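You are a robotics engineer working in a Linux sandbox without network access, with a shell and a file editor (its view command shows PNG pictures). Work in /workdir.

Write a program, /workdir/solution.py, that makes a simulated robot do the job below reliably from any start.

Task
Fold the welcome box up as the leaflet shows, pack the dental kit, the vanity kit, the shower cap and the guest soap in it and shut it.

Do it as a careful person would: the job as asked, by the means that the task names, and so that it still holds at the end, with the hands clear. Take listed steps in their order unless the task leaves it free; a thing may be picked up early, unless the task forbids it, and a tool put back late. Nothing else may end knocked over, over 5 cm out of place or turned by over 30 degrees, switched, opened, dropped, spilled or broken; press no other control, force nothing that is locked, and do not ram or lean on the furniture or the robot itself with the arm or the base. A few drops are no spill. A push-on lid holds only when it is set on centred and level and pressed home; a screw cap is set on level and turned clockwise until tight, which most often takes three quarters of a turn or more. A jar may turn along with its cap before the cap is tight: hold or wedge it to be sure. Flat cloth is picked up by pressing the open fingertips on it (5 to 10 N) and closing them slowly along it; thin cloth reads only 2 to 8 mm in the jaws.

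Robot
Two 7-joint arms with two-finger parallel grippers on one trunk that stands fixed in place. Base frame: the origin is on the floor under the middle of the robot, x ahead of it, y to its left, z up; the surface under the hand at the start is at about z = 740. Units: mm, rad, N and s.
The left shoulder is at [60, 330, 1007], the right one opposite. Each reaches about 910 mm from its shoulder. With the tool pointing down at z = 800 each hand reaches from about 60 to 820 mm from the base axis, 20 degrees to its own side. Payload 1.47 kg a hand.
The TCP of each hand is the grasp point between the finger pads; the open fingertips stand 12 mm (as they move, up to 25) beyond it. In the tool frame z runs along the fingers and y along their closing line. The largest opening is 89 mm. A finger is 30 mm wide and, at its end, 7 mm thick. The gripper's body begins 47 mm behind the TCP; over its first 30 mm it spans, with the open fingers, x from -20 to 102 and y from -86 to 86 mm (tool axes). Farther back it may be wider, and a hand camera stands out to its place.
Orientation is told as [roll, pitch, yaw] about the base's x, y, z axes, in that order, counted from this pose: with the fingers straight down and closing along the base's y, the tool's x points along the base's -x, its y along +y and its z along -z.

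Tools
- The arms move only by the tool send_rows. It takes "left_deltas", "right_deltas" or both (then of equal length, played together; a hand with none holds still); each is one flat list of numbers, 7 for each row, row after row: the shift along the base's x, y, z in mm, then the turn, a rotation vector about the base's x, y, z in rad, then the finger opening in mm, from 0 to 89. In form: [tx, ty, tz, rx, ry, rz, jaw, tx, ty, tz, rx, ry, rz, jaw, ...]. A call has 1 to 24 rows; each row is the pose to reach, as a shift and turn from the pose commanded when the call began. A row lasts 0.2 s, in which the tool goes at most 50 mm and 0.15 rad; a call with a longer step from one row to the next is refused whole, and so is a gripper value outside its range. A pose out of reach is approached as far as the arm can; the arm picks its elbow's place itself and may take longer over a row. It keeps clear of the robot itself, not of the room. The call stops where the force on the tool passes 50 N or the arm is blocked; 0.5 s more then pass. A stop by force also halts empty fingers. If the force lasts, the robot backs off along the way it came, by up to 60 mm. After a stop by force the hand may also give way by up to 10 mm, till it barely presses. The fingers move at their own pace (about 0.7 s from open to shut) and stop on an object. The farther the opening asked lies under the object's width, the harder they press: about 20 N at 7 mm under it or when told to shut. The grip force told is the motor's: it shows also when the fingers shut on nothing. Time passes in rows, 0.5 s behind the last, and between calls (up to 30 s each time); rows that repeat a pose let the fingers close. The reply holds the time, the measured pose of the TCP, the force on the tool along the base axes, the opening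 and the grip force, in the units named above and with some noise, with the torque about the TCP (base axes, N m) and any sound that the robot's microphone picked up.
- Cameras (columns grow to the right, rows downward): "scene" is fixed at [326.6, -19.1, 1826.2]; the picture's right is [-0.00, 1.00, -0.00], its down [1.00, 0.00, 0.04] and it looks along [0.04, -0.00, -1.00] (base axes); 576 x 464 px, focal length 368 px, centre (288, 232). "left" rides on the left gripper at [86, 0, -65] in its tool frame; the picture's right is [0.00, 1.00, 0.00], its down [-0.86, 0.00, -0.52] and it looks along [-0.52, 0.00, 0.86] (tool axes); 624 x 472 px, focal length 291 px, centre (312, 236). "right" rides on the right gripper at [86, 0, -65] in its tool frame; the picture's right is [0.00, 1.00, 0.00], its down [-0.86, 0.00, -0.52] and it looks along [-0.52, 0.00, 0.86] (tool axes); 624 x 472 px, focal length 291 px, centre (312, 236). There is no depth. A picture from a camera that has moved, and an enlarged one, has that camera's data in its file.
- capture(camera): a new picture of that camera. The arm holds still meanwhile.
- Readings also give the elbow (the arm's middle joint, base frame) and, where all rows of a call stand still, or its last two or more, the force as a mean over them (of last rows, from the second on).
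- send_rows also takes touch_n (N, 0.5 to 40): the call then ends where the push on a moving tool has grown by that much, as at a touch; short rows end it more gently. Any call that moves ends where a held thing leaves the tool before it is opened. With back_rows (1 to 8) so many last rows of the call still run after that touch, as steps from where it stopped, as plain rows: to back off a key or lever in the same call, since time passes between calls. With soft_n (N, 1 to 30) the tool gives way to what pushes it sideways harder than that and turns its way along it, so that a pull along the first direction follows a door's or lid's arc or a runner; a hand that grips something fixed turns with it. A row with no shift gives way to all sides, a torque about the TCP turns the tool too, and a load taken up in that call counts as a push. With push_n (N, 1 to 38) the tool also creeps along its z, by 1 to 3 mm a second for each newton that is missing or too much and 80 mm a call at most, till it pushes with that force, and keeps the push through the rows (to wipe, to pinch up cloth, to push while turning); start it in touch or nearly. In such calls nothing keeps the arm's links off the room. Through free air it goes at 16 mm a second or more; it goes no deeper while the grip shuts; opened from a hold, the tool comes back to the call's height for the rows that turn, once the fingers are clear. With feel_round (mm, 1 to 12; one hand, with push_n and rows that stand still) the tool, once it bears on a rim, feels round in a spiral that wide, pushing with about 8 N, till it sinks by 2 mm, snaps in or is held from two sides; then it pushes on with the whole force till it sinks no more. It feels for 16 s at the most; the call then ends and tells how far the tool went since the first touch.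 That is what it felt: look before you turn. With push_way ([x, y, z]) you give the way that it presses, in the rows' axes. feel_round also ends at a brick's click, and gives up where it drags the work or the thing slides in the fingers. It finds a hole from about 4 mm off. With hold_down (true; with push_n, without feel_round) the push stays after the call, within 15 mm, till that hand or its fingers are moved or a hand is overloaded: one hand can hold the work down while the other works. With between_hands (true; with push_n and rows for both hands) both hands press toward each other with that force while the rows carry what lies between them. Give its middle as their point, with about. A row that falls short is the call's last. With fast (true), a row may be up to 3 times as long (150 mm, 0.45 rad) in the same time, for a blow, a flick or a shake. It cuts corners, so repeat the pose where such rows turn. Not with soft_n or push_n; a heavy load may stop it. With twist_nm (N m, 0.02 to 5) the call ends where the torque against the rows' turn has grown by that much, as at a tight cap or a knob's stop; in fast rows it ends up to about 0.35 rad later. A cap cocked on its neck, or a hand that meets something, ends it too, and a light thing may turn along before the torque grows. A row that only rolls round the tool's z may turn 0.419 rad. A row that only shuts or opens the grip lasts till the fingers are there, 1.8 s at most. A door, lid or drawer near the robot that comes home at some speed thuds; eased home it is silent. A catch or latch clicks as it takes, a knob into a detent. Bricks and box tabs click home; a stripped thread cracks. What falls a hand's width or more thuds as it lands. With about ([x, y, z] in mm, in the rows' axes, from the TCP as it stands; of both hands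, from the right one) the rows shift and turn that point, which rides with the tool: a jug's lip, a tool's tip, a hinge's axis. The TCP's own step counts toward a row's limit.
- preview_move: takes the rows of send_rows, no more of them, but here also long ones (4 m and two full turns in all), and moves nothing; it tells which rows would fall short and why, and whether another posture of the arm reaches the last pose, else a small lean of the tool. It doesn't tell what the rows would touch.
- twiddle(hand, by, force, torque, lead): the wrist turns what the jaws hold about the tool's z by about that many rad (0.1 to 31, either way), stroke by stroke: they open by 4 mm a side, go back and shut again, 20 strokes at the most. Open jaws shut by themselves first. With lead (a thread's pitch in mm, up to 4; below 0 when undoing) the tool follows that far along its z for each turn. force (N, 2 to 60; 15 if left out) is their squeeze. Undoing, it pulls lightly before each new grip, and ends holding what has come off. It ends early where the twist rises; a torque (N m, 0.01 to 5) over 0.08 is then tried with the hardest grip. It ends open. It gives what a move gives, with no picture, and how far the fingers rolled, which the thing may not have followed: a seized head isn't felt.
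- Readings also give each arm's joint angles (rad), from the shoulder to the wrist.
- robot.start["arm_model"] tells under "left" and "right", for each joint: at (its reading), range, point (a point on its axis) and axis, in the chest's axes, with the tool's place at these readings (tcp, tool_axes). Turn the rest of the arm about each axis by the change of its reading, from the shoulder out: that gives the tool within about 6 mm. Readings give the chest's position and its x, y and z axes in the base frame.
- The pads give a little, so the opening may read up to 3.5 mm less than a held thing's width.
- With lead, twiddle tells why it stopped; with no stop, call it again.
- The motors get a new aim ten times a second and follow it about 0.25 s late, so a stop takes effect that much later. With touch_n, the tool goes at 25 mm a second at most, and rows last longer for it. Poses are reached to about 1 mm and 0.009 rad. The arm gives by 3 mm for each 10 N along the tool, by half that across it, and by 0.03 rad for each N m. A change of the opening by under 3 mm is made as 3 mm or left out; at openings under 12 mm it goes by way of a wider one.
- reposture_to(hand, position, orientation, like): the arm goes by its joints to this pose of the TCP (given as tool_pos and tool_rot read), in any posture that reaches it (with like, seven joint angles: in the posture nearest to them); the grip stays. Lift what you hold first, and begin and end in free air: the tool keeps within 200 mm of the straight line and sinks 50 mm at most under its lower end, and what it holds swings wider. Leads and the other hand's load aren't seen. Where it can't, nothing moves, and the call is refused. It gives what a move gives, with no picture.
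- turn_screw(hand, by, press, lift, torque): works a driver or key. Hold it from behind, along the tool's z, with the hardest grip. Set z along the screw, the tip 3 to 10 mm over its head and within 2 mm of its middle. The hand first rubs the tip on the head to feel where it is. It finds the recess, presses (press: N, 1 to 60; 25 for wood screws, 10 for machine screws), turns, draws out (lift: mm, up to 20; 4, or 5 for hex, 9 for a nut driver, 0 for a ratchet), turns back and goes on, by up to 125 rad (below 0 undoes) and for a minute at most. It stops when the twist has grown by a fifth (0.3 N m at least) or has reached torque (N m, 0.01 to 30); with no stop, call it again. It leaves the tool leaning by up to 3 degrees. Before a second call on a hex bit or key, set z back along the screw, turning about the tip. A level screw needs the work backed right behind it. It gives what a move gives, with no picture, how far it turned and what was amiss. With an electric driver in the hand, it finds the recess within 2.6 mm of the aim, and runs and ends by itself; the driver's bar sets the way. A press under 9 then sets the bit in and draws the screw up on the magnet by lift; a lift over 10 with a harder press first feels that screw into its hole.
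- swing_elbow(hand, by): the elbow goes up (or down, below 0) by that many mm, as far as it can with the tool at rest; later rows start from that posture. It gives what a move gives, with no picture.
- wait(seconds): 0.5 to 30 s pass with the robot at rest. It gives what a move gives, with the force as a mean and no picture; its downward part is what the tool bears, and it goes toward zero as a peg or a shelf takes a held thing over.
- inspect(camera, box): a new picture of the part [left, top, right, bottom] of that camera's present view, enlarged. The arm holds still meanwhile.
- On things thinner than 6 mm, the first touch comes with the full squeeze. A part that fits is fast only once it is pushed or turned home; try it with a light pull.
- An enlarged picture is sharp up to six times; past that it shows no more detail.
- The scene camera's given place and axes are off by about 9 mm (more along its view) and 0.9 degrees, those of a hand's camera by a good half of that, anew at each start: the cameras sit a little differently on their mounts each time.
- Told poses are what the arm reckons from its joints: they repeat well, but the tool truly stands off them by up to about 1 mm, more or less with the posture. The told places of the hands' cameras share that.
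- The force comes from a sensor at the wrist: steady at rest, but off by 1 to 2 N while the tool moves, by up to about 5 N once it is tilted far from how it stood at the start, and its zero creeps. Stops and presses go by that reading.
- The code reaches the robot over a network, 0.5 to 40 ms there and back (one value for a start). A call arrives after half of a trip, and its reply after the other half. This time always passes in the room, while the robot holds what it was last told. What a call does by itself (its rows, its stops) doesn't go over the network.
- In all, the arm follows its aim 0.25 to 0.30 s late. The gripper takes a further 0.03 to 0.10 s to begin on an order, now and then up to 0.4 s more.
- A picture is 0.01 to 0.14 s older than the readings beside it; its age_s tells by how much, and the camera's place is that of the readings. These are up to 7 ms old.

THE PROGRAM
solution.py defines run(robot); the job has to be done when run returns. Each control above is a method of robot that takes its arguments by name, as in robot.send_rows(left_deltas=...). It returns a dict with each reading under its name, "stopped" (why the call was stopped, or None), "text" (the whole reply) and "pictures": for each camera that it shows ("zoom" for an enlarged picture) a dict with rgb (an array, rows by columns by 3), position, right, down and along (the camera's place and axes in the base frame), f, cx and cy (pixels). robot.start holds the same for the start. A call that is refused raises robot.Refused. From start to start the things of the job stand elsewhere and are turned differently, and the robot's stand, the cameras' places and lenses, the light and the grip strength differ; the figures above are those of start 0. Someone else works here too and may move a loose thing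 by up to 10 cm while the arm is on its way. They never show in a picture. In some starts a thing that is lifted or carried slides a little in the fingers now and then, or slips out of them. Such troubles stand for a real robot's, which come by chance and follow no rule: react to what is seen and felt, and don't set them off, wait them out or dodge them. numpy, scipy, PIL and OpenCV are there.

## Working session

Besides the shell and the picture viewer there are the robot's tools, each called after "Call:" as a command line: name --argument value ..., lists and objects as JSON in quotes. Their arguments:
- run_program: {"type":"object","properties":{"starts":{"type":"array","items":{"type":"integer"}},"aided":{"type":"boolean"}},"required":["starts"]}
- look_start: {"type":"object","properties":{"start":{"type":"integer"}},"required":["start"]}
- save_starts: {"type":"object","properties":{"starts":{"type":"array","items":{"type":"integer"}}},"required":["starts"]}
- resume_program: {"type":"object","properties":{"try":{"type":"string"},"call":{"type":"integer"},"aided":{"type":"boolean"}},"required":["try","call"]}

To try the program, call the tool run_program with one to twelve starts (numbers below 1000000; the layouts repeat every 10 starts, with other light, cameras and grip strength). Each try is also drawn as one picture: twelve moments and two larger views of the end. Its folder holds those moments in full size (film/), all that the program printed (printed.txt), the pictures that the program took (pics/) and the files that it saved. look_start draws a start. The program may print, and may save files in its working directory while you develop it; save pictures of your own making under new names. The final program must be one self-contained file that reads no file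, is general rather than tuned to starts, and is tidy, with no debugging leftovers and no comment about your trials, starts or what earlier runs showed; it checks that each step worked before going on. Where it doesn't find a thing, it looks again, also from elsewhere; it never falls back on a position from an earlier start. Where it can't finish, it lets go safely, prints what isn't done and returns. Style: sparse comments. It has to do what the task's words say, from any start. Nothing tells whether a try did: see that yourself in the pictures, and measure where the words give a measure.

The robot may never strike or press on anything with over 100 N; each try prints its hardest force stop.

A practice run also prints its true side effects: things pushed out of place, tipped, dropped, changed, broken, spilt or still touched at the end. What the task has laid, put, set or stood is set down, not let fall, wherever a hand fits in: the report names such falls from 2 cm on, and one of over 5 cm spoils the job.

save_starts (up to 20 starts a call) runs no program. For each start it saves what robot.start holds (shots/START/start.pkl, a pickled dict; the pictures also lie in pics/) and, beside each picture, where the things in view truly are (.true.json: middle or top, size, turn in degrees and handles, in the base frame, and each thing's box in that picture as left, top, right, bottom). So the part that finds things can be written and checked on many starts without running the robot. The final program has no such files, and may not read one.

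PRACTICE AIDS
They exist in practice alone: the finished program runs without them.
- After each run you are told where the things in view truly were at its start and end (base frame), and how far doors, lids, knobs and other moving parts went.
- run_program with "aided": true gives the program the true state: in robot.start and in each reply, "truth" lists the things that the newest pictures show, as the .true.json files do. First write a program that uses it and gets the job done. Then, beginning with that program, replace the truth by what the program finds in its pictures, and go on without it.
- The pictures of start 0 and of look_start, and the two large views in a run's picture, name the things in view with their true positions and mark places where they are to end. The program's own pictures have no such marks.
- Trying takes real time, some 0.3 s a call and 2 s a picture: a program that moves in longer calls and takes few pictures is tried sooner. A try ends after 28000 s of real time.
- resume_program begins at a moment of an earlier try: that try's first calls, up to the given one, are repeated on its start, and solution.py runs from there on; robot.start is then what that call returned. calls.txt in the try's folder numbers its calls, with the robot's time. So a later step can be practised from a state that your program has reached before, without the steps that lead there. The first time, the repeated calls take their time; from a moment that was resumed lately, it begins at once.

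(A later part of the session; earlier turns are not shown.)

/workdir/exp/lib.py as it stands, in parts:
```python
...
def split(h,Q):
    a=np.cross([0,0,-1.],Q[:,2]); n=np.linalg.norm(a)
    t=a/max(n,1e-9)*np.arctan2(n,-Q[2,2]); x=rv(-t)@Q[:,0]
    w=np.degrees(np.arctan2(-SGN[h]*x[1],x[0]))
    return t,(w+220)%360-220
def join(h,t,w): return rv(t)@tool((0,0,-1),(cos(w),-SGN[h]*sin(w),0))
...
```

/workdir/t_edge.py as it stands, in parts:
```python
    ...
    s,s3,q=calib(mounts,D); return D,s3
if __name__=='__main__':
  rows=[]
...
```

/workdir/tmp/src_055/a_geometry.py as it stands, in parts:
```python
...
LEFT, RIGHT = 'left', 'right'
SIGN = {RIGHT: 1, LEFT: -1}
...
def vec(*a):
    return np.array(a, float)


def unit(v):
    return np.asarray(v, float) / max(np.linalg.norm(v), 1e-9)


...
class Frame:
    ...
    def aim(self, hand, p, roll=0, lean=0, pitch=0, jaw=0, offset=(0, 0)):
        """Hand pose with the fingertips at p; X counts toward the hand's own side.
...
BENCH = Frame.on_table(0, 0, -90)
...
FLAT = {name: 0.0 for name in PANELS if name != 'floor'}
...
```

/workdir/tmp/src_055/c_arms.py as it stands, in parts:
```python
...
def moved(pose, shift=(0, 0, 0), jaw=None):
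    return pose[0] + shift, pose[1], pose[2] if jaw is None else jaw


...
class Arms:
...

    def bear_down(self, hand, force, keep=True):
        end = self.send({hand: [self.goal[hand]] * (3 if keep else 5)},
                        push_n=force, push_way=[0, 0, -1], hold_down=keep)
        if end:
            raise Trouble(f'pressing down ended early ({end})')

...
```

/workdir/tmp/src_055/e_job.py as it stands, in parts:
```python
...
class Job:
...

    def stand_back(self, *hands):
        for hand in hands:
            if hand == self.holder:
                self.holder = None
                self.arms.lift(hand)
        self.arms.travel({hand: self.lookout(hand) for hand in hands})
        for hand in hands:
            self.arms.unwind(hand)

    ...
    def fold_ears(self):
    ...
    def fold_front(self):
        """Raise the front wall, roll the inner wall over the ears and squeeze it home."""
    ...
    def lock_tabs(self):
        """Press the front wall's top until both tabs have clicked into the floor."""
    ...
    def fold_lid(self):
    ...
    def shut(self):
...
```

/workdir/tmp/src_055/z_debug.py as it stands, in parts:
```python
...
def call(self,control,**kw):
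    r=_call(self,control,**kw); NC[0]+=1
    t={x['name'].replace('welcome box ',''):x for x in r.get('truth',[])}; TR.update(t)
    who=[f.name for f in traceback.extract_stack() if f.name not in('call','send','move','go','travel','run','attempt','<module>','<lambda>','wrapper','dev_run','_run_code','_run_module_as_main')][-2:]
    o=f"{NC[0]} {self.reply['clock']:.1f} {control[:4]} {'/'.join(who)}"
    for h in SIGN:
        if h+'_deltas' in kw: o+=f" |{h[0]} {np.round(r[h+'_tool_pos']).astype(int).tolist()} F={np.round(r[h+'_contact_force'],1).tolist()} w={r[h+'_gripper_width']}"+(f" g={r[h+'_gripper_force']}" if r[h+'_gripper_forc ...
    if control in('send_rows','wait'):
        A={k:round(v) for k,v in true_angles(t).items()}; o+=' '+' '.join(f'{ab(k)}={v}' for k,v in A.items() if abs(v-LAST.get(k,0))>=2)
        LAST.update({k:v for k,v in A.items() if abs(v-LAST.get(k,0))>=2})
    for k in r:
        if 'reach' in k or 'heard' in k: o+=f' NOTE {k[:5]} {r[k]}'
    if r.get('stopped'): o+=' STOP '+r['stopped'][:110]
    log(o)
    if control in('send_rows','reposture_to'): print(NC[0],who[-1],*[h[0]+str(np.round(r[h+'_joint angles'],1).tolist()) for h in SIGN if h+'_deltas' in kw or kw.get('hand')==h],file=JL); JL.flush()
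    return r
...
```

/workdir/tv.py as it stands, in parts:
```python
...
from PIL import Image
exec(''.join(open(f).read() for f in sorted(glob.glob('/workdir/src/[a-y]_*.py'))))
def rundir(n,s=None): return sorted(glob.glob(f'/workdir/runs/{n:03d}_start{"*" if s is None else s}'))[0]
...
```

Call:
run_program --starts '[45,47,48,100,104]'

```text
start 45: the program ran to its end; ended at 586 s after 357 calls; force stops 0; side effects: none; picture: runs/056_start45/film.png
truly, at the start (base frame, mm): welcome box middle [653.0, 84.0, 741.0], turned 71.0 degrees; dental kit middle [479.0, -176.0, 749.0], turned -160.0 degrees; welcome box inside top [652.0, 84.0, 742.0], turned 71.0 degrees; vanity kit middle [625.0, -197.0, 749.0], turned -35.0 degrees; shower cap middle [620.0, 325.0, 749.0], turned 107.0 degrees; guest soap middle [487.0, 339.0, 749.0], turned -20.0 degrees; welcome box left back ear middle [524.0, -1.0, 741.0], turned to 0.0 degrees (shut 90.0, open 0.0); welcome box lid flap middle [392.0, 172.0, 741.0], turned to 0.0 degrees (shut 90.0, open 0.0); welcome box left lid wing middle [436.0, 39.0, 741.0], turned to 0.0 degrees (shut 90.0, open 0.0); welcome box right lid wing middle [508.0, 252.0, 741.0], turned to 0.0 degrees (shut 90.0, open 0.0); welcome box lid middle [475.0, 144.0, 741.0], turned to 0.0 degrees (shut 90.0, open 0.0); welcome box left side middle [614.0, -32.0, 741.0], turned to 0.0 degrees (shut 90.0, open 0.0); welcome box right back ear middle [602.0, 230.0, 741.0], turned to 0.0 degrees (shut 90.0, open 0.0); welcome box back wall middle [563.0, 115.0, 741.0], turned to -0.0 degrees (shut 90.0, open 0.0); welcome box left front ear middle [706.0, -62.0, 741.0], turned to -0.0 degrees (shut 90.0, open 0.0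); welcome box right side middle [692.0, 200.0, 741.0], turned to 0.0 degrees (shut 90.0, open 0.0)
truly, at the end (base frame, mm): welcome box middle [468.0, 13.0, 741.0], turned -84.0 degrees; welcome box left lid wing middle [461.0, 104.0, 772.0], turned to 94.0 degrees (shut 90.0, open 0.0); welcome box left side middle [458.0, 109.0, 767.0], turned to 89.4 degrees (shut 90.0, open 0.0); welcome box right side middle [479.0, -83.0, 767.0], turned to 89.4 degrees (shut 90.0, open 0.0); welcome box right lid wing middle [481.0, -77.0, 772.0], turned to 94.0 degrees (shut 90.0, open 0.0); welcome box lid middle [474.0, 14.0, 792.0], turned to 93.4 degrees (shut 90.0, open 0.0); welcome box back wall middle [539.0, 21.0, 767.0], turned to 87.8 degrees (shut 90.0, open 0.0); welcome box wall top middle [401.0, 6.0, 793.0], turned to 88.7 degrees (shut 90.0, open 0.0); welcome box lid flap middle [408.0, 6.0, 768.0], turned to 86.5 degrees (shut 90.0, open 0.0); welcome box inner wall middle [404.0, 6.0, 768.0], turned to 90.5 degrees (shut 90.0, open 0.0); welcome box front wall middle [399.0, 5.0, 767.0], turned to 89.5 degrees (shut 90.0, open 0.0)
truly, parts that move: welcome box left back ear turns from 90 (shut) to 0 (open) degrees: 0 at the start, -7.4 to 158.5 on the way, 89.5 at the end; welcome box lid flap turns from 90 (shut) to 0 (open) degrees: 0 at the start, 0 to 106.3 on the way, 86.5 at the end; welcome box left lid wing turns from 90 (shut) to 0 (open) degrees: 0 at the start, 0 to 153.1 on the way, 94 at the end; welcome box right lid wing turns from 90 (shut) to 0 (open) degrees: 0 at the start, -6 to 159.4 on the way, 94 at the end; welcome box lid turns from 90 (shut) to 0 (open) degrees: 0 at the start, -1.2 to 93.4 on the way, 93.4 at the end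; welcome box left side turns from 90 (shut) to 0 (open) degrees: 0 at the start, 0 to 141.3 on the way, 89.4 at the end; welcome box right back ear turns from 90 (shut) to 0 (open) degrees: 0 at the start, -8.6 to 157.6 on the way, 89.5 at the end; welcome box back wall turns from 90 (shut) to 0 (open) degrees: -0 at the start, -2.8 to 90.5 on the way, 87.8 at the end
The box is folded, packed and shut.

start 47: the program ran to its end; ended at 490 s after 296 calls; force stops 0; side effects: none; picture: runs/056_start47/film.png
truly, at the start (base frame, mm): welcome box middle [519.0, -65.0, 741.0], turned -74.0 degrees; dental kit middle [482.0, -303.0, 749.0], turned -175.0 degrees; welcome box inside top [520.0, -65.0, 742.0], turned -74.0 degrees; vanity kit middle [671.0, -302.0, 749.0], turned 21.0 degrees; shower cap middle [512.0, 167.0, 749.0], turned 72.0 degrees; guest soap middle [423.0, 315.0, 749.0], turned 120.0 degrees; welcome box right front ear middle [460.0, -209.0, 741.0], turned to -0.0 degrees (shut 90.0, open 0.0); welcome box inner wall middle [373.0, -107.0, 741.0], turned to -0.0 degrees (shut 90.0, open 0.0); welcome box left side middle [485.0, 52.0, 741.0], turned to 0.0 degrees (shut 90.0, open 0.0); welcome box wall top middle [400.0, -99.0, 741.0], turned to -0.0 degrees (shut 90.0, open 0.0); welcome box front wall middle [427.0, -91.0, 741.0], turned to -0.0 degrees (shut 90.0, open 0.0); welcome box left front ear middle [393.0, 25.0, 741.0], turned to -0.0 degrees (shut 90.0, open 0.0); welcome box right side middle [553.0, -182.0, 741.0], turned to 0.0 degrees (shut 90.0, open 0.0); welcome box left back ear middle [577.0, 78.0, 741.0], turned to 0.0 degrees (shut 90.0, open 0.0); welcome box back wall middle [611.0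, -38.0, 741.0], turned to -0.0 degrees (shut 90.0, open 0.0); welcome box left lid wing middle [672.0, 96.0, 741.0], turned to 0.0 degrees (shut 90.0, open 0.0)
truly, at the end (base frame, mm): welcome box middle [469.0, 19.0, 741.0], turned -87.0 degrees; welcome box left lid wing middle [466.0, 110.0, 770.0], turned to 94.1 degrees (shut 90.0, open 0.0); welcome box left side middle [463.0, 115.0, 767.0], turned to 89.5 degrees (shut 90.0, open 0.0); welcome box right side middle [474.0, -77.0, 767.0], turned to 89.5 degrees (shut 90.0, open 0.0); welcome box right lid wing middle [477.0, -72.0, 770.0], turned to 93.1 degrees (shut 90.0, open 0.0); welcome box lid middle [474.0, 19.0, 790.0], turned to 94.3 degrees (shut 90.0, open 0.0); welcome box right front ear middle [405.0, -52.0, 767.0], turned to 89.6 degrees (shut 90.0, open 0.0); welcome box back wall middle [539.0, 23.0, 767.0], turned to 87.8 degrees (shut 90.0, open 0.0); welcome box wall top middle [401.0, 15.0, 793.0], turned to 88.7 degrees (shut 90.0, open 0.0); welcome box lid flap middle [408.0, 15.0, 766.0], turned to 85.5 degrees (shut 90.0, open 0.0); welcome box inner wall middle [404.0, 15.0, 768.0], turned to 90.5 degrees (shut 90.0, open 0.0); welcome box front wall middle [399.0, 14.0, 767.0], turned to 89.5 degrees (shut 90.0, open 0.0)
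truly, parts that move: welcome box right front ear turns from 90 (shut) to 0 (open) degrees: -0 at the start, -7.1 to 158.2 on the way, 89.6 at the end; welcome box inner wall turns from 90 (shut) to 0 (open) degrees: -0 at the start, -0 to 106.2 on the way, 90.5 at the end; welcome box left side turns from 90 (shut) to 0 (open) degrees: 0 at the start, 0 to 140.4 on the way, 89.5 at the end; welcome box wall top turns from 90 (shut) to 0 (open) degrees: -0 at the start, -0 to 103.2 on the way, 88.7 at the end; welcome box front wall turns from 90 (shut) to 0 (open) degrees: -0 at the start, -0 to 90.6 on the way, 89.5 at the end; welcome box left front ear turns from 90 (shut) to 0 (open) degrees: -0 at the start, -5.7 to 158.3 on the way, 89.6 at the end; welcome box right side turns from 90 (shut) to 0 (open) degrees: 0 at the start, 0 to 141.1 on the way, 89.5 at the end; welcome box left back ear turns from 90 (shut) to 0 (open) degrees: 0 at the start, -5.7 to 158.6 on the way, 89.6 at the end
The box is folded, packed and shut.

start 48: the program ran to its end; ended at 496 s after 321 calls; force stops 0; side effects: none; picture: runs/056_start48/film.png
truly, at the start (base frame, mm): welcome box middle [559.0, 17.0, 741.0], turned -61.0 degrees; dental kit middle [500.0, -188.0, 751.0], turned -123.0 degrees; welcome box inside top [560.0, 17.0, 742.0], turned -61.0 degrees; vanity kit middle [747.0, -275.0, 749.0], turned -32.0 degrees; shower cap middle [613.0, 306.0, 749.0], turned 28.0 degrees; guest soap middle [539.0, 389.0, 749.0], turned -73.0 degrees; welcome box left side middle [499.0, 123.0, 741.0], turned to -0.0 degrees (shut 90.0, open 0.0); welcome box left front ear middle [415.0, 76.0, 741.0], turned to -0.0 degrees (shut 90.0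, open 0.0); welcome box inner wall middle [426.0, -58.0, 741.0], turned to 0.0 degrees (shut 90.0, open 0.0); welcome box wall top middle [451.0, -44.0, 741.0], turned to 0.0 degrees (shut 90.0, open 0.0); welcome box left back ear middle [583.0, 169.0, 741.0], turned to 0.0 degrees (shut 90.0, open 0.0); welcome box front wall middle [476.0, -30.0, 741.0], turned to -0.0 degrees (shut 90.0, open 0.0); welcome box right front ear middle [534.0, -137.0, 741.0], turned to -0.0 degrees (shut 90.0, open 0.0); welcome box left lid wing middle [671.0, 208.0, 741.0], turned to 0.0 degrees (shut 90.0, open 0.0); welcome box back wall middle [643.0, 63.0, 741.0], turned to -0.0 degrees (shut 90.0, open 0.0); welcome box right side middle [619.0, -90.0, 741.0], turned to -0.0 degrees (shut 90.0, open 0.0)
truly, at the end (base frame, mm): welcome box middle [493.0, 23.0, 741.0], turned -84.0 degrees; dental kit middle [533.0, 29.0, 751.0], turned 96.0 degrees; welcome box inside top [494.0, 24.0, 742.0], turned -84.0 degrees; vanity kit middle [482.0, -10.0, 751.0], turned -84.0 degrees; shower cap middle [484.0, -7.0, 769.0], turned 96.0 degrees; guest soap middle [475.0, 68.0, 751.0], turned -84.0 degrees; welcome box right lid wing middle [662.0, -50.0, 825.0], turned to 93.9 degrees (shut 90.0, open 0.0); welcome box lid flap middle [716.0, 48.0, 865.0], turned to 53.6 degrees (shut 90.0, open 0.0); welcome box right back ear middle [567.0, -37.0, 767.0], turned to 90.0 degrees (shut 90.0, open 0.0); welcome box lid middle [660.0, 42.0, 806.0], turned to -0.1 degrees (shut 90.0, open 0.0); welcome box left lid wing middle [642.0, 131.0, 825.0], turned to 94.9 degrees (shut 90.0, open 0.0); welcome box left side middle [482.0, 119.0, 767.0], turned to 89.2 degrees (shut 90.0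, open 0.0); welcome box right side middle [503.0, -72.0, 767.0], turned to 89.2 degrees (shut 90.0, open 0.0); welcome box back wall middle [584.0, 33.0, 755.0], turned to 33.6 degrees (shut 90.0, open 0.0); welcome box left back ear middle [553.0, 99.0, 767.0], turned to 89.2 degrees (shut 90.0, open 0.0); welcome box wall top middle [426.0, 16.0, 793.0], turned to 89.6 degrees (shut 90.0, open 0.0)
truly, parts that move: welcome box left side turns from 90 (shut) to 0 (open) degrees: -0 at the start, -0 to 140.2 on the way, 89.2 at the end; welcome box left front ear turns from 90 (shut) to 0 (open) degrees: -0 at the start, -5.2 to 161.4 on the way, 89.6 at the end; welcome box inner wall turns from 90 (shut) to 0 (open) degrees: 0 at the start, 0 to 105.5 on the way, 89.6 at the end; welcome box wall top turns from 90 (shut) to 0 (open) degrees: 0 at the start, -0.1 to 101.5 on the way, 89.6 at the end; welcome box left back ear turns from 90 (shut) to 0 (open) degrees: 0 at the start, -5.2 to 158.6 on the way, 89.2 at the end; welcome box front wall turns from 90 (shut) to 0 (open) degrees: -0 at the start, -0 to 90.6 on the way, 89.5 at the end; welcome box right front ear turns from 90 (shut) to 0 (open) degrees: -0 at the start, -7.8 to 158.7 on the way, 89.6 at the end; welcome box left lid wing turns from 90 (shut) to 0 (open) degrees: 0 at the start, 0 to 153.4 on the way, 94.9 at the end
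Trying to shut the box: a move ended early (right hand out of reach, approached as far as the arm can).
Drawing back the right hand: a move ended early (right hand out of reach, approached as far as the arm can).
Drawing back the right hand: a move ended early (right hand out of reach, approached as far as the arm can).
Trying to shut the box: a move ended early (right hand out of reach, approached as far as the arm can).
Drawing back the right hand: a move ended early (right hand out of reach, approached as far as the arm can).
Drawing back the right hand: a move ended early (right hand out of reach, approached as far as the arm can).
Drawing back the right hand: it is too low to swing away.
Not done: shut the box.

start 100: the program ran to its end; ended at 527 s after 332 calls; force stops 0; side effects: none; picture: runs/056_start100/film.png
truly, at the start (base frame, mm): welcome box middle [432.0, -39.0, 741.0], turned -81.0 degrees; dental kit middle [541.0, -299.0, 749.0], turned 64.0 degrees; welcome box inside top [433.0, -39.0, 742.0], turned -81.0 degrees; vanity kit middle [386.0, -393.0, 749.0], turned -180.0 degrees; shower cap middle [618.0, 246.0, 749.0], turned 68.0 degrees; guest soap middle [347.0, 252.0, 749.0], turned 49.0 degrees; welcome box right back ear middle [544.0, -146.0, 741.0], turned to 0.0 degrees (shut 90.0, open 0.0); welcome box right lid wing middle [637.0, -122.0, 741.0], turned to 0.0 degrees (shut 90.0, open 0.0); welcome box right side middle [450.0, -160.0, 741.0], turned to 0.0 degrees (shut 90.0, open 0.0); welcome box left side middle [414.0, 82.0, 741.0], turned to 0.0 degrees (shut 90.0, open 0.0); welcome box left back ear middle [508.0, 95.0, 741.0], turned to 0.0 degrees (shut 90.0, open 0.0); welcome box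 left front ear middle [318.0, 67.0, 741.0], turned to -0.0 degrees (shut 90.0, open 0.0); welcome box right front ear middle [354.0, -174.0, 741.0], turned to -0.0 degrees (shut 90.0, open 0.0); welcome box back wall middle [526.0, -25.0, 741.0], turned to -0.0 degrees (shut 90.0, open 0.0); welcome box left lid wing middle [604.0, 100.0, 741.0], turned to 0.0 degrees (shut 90.0, open 0.0); welcome box lid middle [617.0, -11.0, 741.0], turned to -0.0 degrees (shut 90.0, open 0.0)
truly, at the end (base frame, mm): welcome box middle [422.0, -2.0, 741.0], turned -89.0 degrees; welcome box right side middle [424.0, -98.0, 767.0], turned to 89.5 degrees (shut 90.0, open 0.0); welcome box right lid wing middle [427.0, -92.0, 771.0], turned to 96.6 degrees (shut 90.0, open 0.0); welcome box left side middle [421.0, 95.0, 767.0], turned to 89.5 degrees (shut 90.0, open 0.0); welcome box left lid wing middle [424.0, 89.0, 770.0], turned to 94.3 degrees (shut 90.0, open 0.0); welcome box right back ear middle [491.0, -69.0, 767.0], turned to 89.6 degrees (shut 90.0, open 0.0); welcome box lid middle [428.0, -2.0, 790.0], turned to 94.4 degrees (shut 90.0, open 0.0); welcome box wall top middle [355.0, -3.0, 793.0], turned to 87.7 degrees (shut 90.0, open 0.0); welcome box back wall middle [493.0, 0.0, 767.0], turned to 87.8 degrees (shut 90.0, open 0.0); welcome box inner wall middle [358.0, -3.0, 768.0], turned to 91.5 degrees (shut 90.0, open 0.0); welcome box lid flap middle [361.0, -3.0, 766.0], turned to 85.5 degrees (shut 90.0, open 0.0); welcome box front wall middle [353.0, -3.0, 767.0], turned to 89.5 degrees (shut 90.0, open 0.0)
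truly, parts that move: welcome box right back ear turns from 90 (shut) to 0 (open) degrees: 0 at the start, -10.9 to 158.7 on the way, 89.6 at the end; welcome box right lid wing turns from 90 (shut) to 0 (open) degrees: 0 at the start, -3.3 to 162.8 on the way, 96.6 at the end; welcome box right side turns from 90 (shut) to 0 (open) degrees: 0 at the start, 0 to 143 on the way, 89.5 at the end; welcome box left side turns from 90 (shut) to 0 (open) degrees: 0 at the start, 0 to 143.6 on the way, 89.5 at the end; welcome box left back ear turns from 90 (shut) to 0 (open) degrees: 0 at the start, -12.1 to 158.4 on the way, 89.6 at the end; welcome box left front ear turns from 90 (shut) to 0 (open) degrees: -0 at the start, -12.1 to 157.7 on the way, 89.6 at the end; welcome box right front ear turns from 90 (shut) to 0 (open) degrees: -0 at the start, -10.9 to 159.7 on the way, 89.6 at the end; welcome box back wall turns from 90 (shut) to 0 (open) degrees: -0 at the start, -2.7 to 90.5 on the way, 87.8 at the end
The box is folded, packed and shut.

start 104: the program ran to its end; ended at 556 s after 333 calls; force stops 0; side effects: none; picture: runs/056_start104/film.png
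truly, at the start (base frame, mm): welcome box middle [511.0, -1.0, 741.0], turned -123.0 degrees; dental kit middle [603.0, -432.0, 749.0], turned 5.0 degrees; welcome box inside top [512.0, -2.0, 742.0], turned -123.0 degrees; vanity kit middle [442.0, -257.0, 749.0], turned -66.0 degrees; shower cap middle [447.0, 244.0, 749.0], turned -160.0 degrees; guest soap middle [655.0, 248.0, 749.0], turned -12.0 degrees; welcome box left front ear middle [498.0, 153.0, 741.0], turned to -0.0 degrees (shut 90.0, open 0.0); welcome box wall top middle [408.0, 67.0, 741.0], turned to -0.0 degrees (shut 90.0, open 0.0); welcome box inner wall middle [384.0, 82.0, 741.0], turned to -0.0 degrees (shut 90.0, open 0.0); welcome box front wall middle [431.0, 51.0, 741.0], turned to -0.0 degrees (shut 90.0, open 0.0); welcome box left side middle [578.0, 101.0, 741.0], turned to 0.0 degrees (shut 90.0, open 0.0); welcome box right front ear middle [364.0, -50.0, 741.0], turned to -0.0 degrees (shut 90.0, open 0.0); welcome box left back ear middle [658.0, 48.0, 741.0], turned to 0.0 degrees (shut 90.0, open 0.0); welcome box right side middle [444.0, -103.0, 741.0], turned to 0.0 degrees (shut 90.0, open 0.0); welcome box back wall middle [591.0, -54.0, 741.0], turned to -0.0 degrees (shut 90.0, open 0.0); welcome box right back ear middle [524.0, -155.0, 741.0], turned to 0.0 degrees (shut 90.0, open 0.0)
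truly, at the end (base frame, mm): welcome box middle [418.0, 23.0, 741.0], turned -88.0 degrees; welcome box left lid wing middle [417.0, 114.0, 771.0], turned to 94.5 degrees (shut 90.0, open 0.0); welcome box left side middle [414.0, 119.0, 767.0], turned to 89.5 degrees (shut 90.0, open 0.0); welcome box right side middle [422.0, -73.0, 767.0], turned to 89.5 degrees (shut 90.0, open 0.0); welcome box right lid wing middle [424.0, -68.0, 771.0], turned to 91.9 degrees (shut 90.0, open 0.0); welcome box lid middle [423.0, 24.0, 791.0], turned to 93.9 degrees (shut 90.0, open 0.0); welcome box right back ear middle [488.0, -42.0, 767.0], turned to 89.6 degrees (shut 90.0, open 0.0); welcome box back wall middle [488.0, 26.0, 767.0], turned to 87.8 degrees (shut 90.0, open 0.0); welcome box wall top middle [350.0, 20.0, 793.0], turned to 89.1 degrees (shut 90.0, open 0.0); welcome box lid flap middle [357.0, 21.0, 767.0], turned to 85.9 degrees (shut 90.0, open 0.0); welcome box inner wall middle [353.0, 21.0, 767.0], turned to 90.1 degrees (shut 90.0, open 0.0); welcome box front wall middle [348.0, 20.0, 767.0], turned to 89.5 degrees (shut 90.0, open 0.0)
truly, parts that move: welcome box left front ear turns from 90 (shut) to 0 (open) degrees: -0 at the start, -11.2 to 158.2 on the way, 89.6 at the end; welcome box wall top turns from 90 (shut) to 0 (open) degrees: -0 at the start, -0 to 103.2 on the way, 89.1 at the end; welcome box inner wall turns from 90 (shut) to 0 (open) degrees: -0 at the start, -0 to 105.7 on the way, 90.1 at the end; welcome box front wall turns from 90 (shut) to 0 (open) degrees: -0 at the start, -0 to 90.6 on the way, 89.5 at the end; welcome box left side turns from 90 (shut) to 0 (open) degrees: 0 at the start, 0 to 143.2 on the way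, 89.5 at the end; welcome box right front ear turns from 90 (shut) to 0 (open) degrees: -0 at the start, -11.6 to 157.4 on the way, 89.6 at the end; welcome box left back ear turns from 90 (shut) to 0 (open) degrees: 0 at the start, -11.2 to 159 on the way, 89.5 at the end; welcome box right side turns from 90 (shut) to 0 (open) degrees: 0 at the start, 0 to 143.4 on the way, 89.5 at the end
The box is folded, packed and shut.
```

```bash
cd /workdir && tail -48 runs/056_start48/calls.txt | cut -c1-220 | head -30; cat mont.py | head -20
```

```text
274 438.3 s send_rows
275 438.3 s inspect
276 438.3 s capture
277 440.3 s send_rows
278 442.0 s send_rows
279 442.0 s capture
280 444.1 s send_rows
281 446.6 s send_rows
282 447.7 s send_rows
283 448.8 s send_rows
284 450.0 s send_rows
285 450.0 s capture
286 452.0 s send_rows
287 453.9 s reposture_to
288 453.9 s inspect
289 453.9 s capture
290 454.0 s capture
291 456.0 s send_rows
292 457.1 s send_rows
293 458.4 s send_rows
294 462.4 s send_rows
295 463.6 s send_rows
296 464.3 s send_rows
297 465.5 s send_rows
298 466.4 s send_rows
299 468.3 s send_rows
300 470.1 s reposture_to
301 471.2 s send_rows
302 473.4 s send_rows
303 476.3 s reposture_to
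import sys, glob, cv2, numpy as np
# mont.py run pattern cols [scale] [idx...]
run=glob.glob(f'/workdir/runs/{int(sys.argv[1]):03d}_*')[0]
pat=sys.argv[2]; cols=int(sys.argv[3]); sc=float(sys.argv[4]) if len(sys.argv)>4 else 1
fs=sorted(glob.glob(f'{run}/{pat}.png'))
if len(sys.argv)>5:
    idx=eval('np.arange(len(fs))['+sys.argv[5]+']'); fs=[fs[i] for i in idx]
W,H=int(576*sc),int(464*sc)
ims=[]
for f in fs:
    im=cv2.resize(cv2.imread(f),(W,H),interpolation=cv2.INTER_AREA if sc<1 else cv2.INTER_CUBIC)
    im=(255*(im/255.)**0.7).astype(np.uint8)
    cv2.putText(im,f.split('/')[-1][:-4],(4,16),0,0.5,(0,255,255),1); ims.append(im)
while len(ims)%cols: ims.append(np.zeros((H,W,3),np.uint8))
cv2.imwrite('/workdir/tmp/m.png',np.vstack([np.hstack(ims[i:i+cols]) for i in range(0,len(ims),cols)]))
print(len(fs))
```

View /workdir/runs/056_start48/film/11_496s.png

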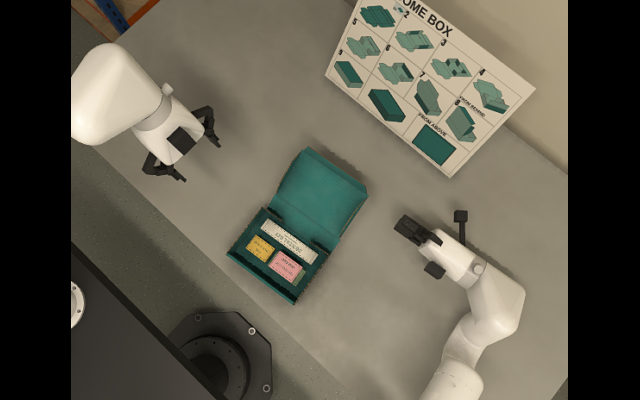

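```bash
cd /workdir && cat > reach.py <<'E'
import glob, numpy as np, traceback, collections, sys
src=''.join(open(f).read() for f in sorted(glob.glob('/workdir/src/[a-y]_*.py')))
G={}; exec(src,G); globals().update(G)
SH={'left':vec(60,330,1007),'right':vec(60,-330,1007)}
def wrist(h,P,Q):
    z=Q[:,2]; c=P-247*z; d=SH[h]-c; return c+76*unit(d-z*(d@z))
REC=[]
class FA(Arms):
    def __init__(s):
        s.goal={h:BENCH.aim(h,(250,500,210),roll=90,lean=20,jaw=89) for h in SIGN}; s.clicks=2; s.reply={}
    def call(s,*a,**k): return {}
    def pose(s,h): return s.goal[h][:2]
    def width(s,h): return min(s.goal[h][2],7)
    def unwind(s,h): pass
    def send(s,rows,**o):
        fr=[f for f in traceback.extract_stack() if f.filename=='<string>' and f.name not in('move','go','travel','grip','lift','bear_down','stand_back','<lambda>','carry')]
        for h,ps in rows.items():
            for p in ps: REC.append((fr[-1].name,fr[-1].lineno,h,p))
            s.goal[h]=ps[-1]
        return ''
G['require']=lambda *a:None
def job(x,y,yaw,edge=377,**folds):
    j=Job.__new__(Job); j.arms=FA(); j.box={**FLAT,'x':x,'y':y,'yaw':yaw,**folds}; j.edge=edge; j.edge_slope=0; j.items={}; j.held={}; j.holder=None
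    j.observe=lambda *a,**k:j.box
    return j
def report(lim=70):
    out=collections.OrderedDict()
    for n,l,h,p in REC:
        w=wrist(h,p[0],p[1]); d=np.linalg.norm(w-SH[h]); k=(n,l,h[0]); o=out.setdefault(k,[999,999,999])
        o[0]=min(o[0],649-d); o[1]=min(o[1],d); o[2]=min(o[2],np.hypot(*(w-SH[h])[:2]))
    REC.clear()
    return ' '.join(f"{n}:{l}{h}[{'far%d'%o[0] if o[0]<lim else 'near%d'%o[2]}]" for (n,l,h),o in out.items() if o[0]<lim or o[2]<215)
if __name__=='__main__':
    for x,y,yaw in ((420,0,-90),(420,20,-97),(455,0,-90),(490,0,-90),(497,25,-82),(497,-25,-98),(520,0,-90)):
        print('BOX',x,y,yaw)
        j=job(x,y,yaw); j.slide_to=lambda *a:None; j.holder=RIGHT; j.fold_ears(); j.fold_front(); j.lock_tabs(); print('  tray',report())
        j.fold_lid(); print('  lid',report())
        j.box['back']=34; j.shut(); print('  shut',report())
E
python3 reach.py
```

```text
BOX 420 0 -90
  tray fold_ear:1144l[near208] fold_ear:1145l[near211] fold_ear:1144r[near208] fold_ear:1145r[near211] raise_front:1171r[near173]
  lid 
  shut tuck_lid:1342l[near201]
BOX 420 20 -97
  tray fold_ear:1144l[near214] fold_ear:1145l[near204] fold_ear:1144r[near212] raise_front:1171r[near198]
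  lid 
  shut tuck_lid:1343r[near214] tuck_lid:1348r[near212] tuck_lid:1349r[near207] tuck_lid:1352r[near192] shut:1364r[near185]
BOX 455 0 -90
  tray raise_front:1171r[near198]
  lid 
  shut tuck_lid:1337r[far66]
BOX 490 0 -90
  tray fold_ears:1137l[far50] fold_ears:1137r[far50]
  lid fold_flap:1275l[far56]
  shut tuck_lid:1337r[far33]
BOX 497 25 -82
  tray fold_ear:1145r[far58] fold_ear:1148r[far48] fold_ears:1137r[far18]
  lid lift_lid:1249r[far29] lift_lid:1250r[far44] lift_lid:1252r[far42] raise_lid:1261r[far65] fold_lid:1313r[far56] fold_lid:1316r[far64]
  shut tuck_lid:1337r[far-22]
BOX 497 -25 -98
  tray fold_ear:1145l[far58] fold_ear:1148l[far48] fold_ears:1137l[far18]
  lid fold_flap:1275l[far31] fold_flap:1277l[far67] fold_lid:1313l[far56] fold_lid:1316l[far64]
  shut tuck_lid:1346l[far45] tuck_lid:1353l[far47]
BOX 520 0 -90
  tray fold_ear:1145l[far65] fold_ear:1148l[far55] fold_ears:1137l[far24] fold_ear:1145r[far65] fold_ear:1148r[far55] fold_ears:1137r[far24]
  lid lift_lid:1249r[far59] lift_lid:1252r[far68] fold_flap:1275l[far32] fold_flap:1277l[far68]
  shut tuck_lid:1337r[far4] tuck_lid:1346l[far47] tuck_lid:1353l[far49]
```

```bash
cd /workdir && python3 - <<'E'
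import glob,re,numpy as np
for d in sorted(glob.glob('runs/0[45]*')):
    try: L=open(d+'/log.txt').read().split('\n')
    except: continue
    last={}; lastbox=None; step=None; moved=set(); out=[]
    for l in L:
        if l.startswith('====='): step=l.split()[1]
        if 'set_down' in l or 'carry' in l or 'slipped' in l: moved.add(cur)
        m=re.match(r'\s+ITEM (\w+ \w+) (\w+) \(\[([^\]]*)\], \[([^\]]*)\]',l)
        if m:
            cur=m.group(1); f=np.array(eval(m.group(3)))[:2]-np.array(eval(m.group(4)))[:2]
            if cur in last and cur not in moved and np.linalg.norm(f-last[cur])>6: out.append(f'step{step} {cur} {last[cur].round()}->{f.round()}')
            last[cur]=f; moved.discard(cur)
    print(d[5:],out)
E
```

```text
040_start1 []Traceback (most recent call last):
  File "<stdin>", line 8, in <module>
NameError: name 'cur' is not defined. Did you mean: 'chr'?
```

```bash
cd /workdir && python3 - <<'E'
import glob,re,numpy as np
for d in sorted(glob.glob('runs/0[45]*')):
    try: L=open(d+'/log.txt').read().split('\n')
    except: continue
    last={}; step=None; moved=set(); out=[]; cur=None; obs=[]
    for l in L:
        if l.startswith('====='): step=l.split()[1]
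        if 'set_down' in l or 'carry' in l or 'slipped' in l: moved.add(cur)
        m=re.match(r'\s+ITEM (\w+ \w+) (\w+) \(\[([^\]]*)\], \[([^\]]*)\]',l)
        if m:
            cur=m.group(1); f=np.array(eval(m.group(3)))[:2]-np.array(eval(m.group(4)))[:2]
            if cur in last and cur not in moved and np.linalg.norm(f-last[cur])>6: out.append(f'step{step} {cur} {last[cur].round()}->{f.round()}')
            last[cur]=f; moved.discard(cur)
    if out or d[5:8]>='046': print(d[5:],out)
E
```

```text
046_start0 []
046_start2 []
046_start3 []
046_start5 []
047_start2 []
048_start0 []
048_start2 []
048_start5 []
049_start0 []
050_start4 []
050_start6 []
050_start7 []
050_start8 []
050_start9 []
051_start7 []
052_start7 []
053_start0 ['step8 vanity kit [ 386. -393.]->[ 350. -353.]']
053_start5 []
053_start8 []
054_start0 []
055_start30 []
055_start31 []
055_start32 []
055_start33 []
055_start34 ['step7 dental kit [ 603. -432.]->[ 618. -489.]']
055_start36 ['step7 dental kit [ 571. -400.]->[ 609. -339.]']
055_start39 []
```

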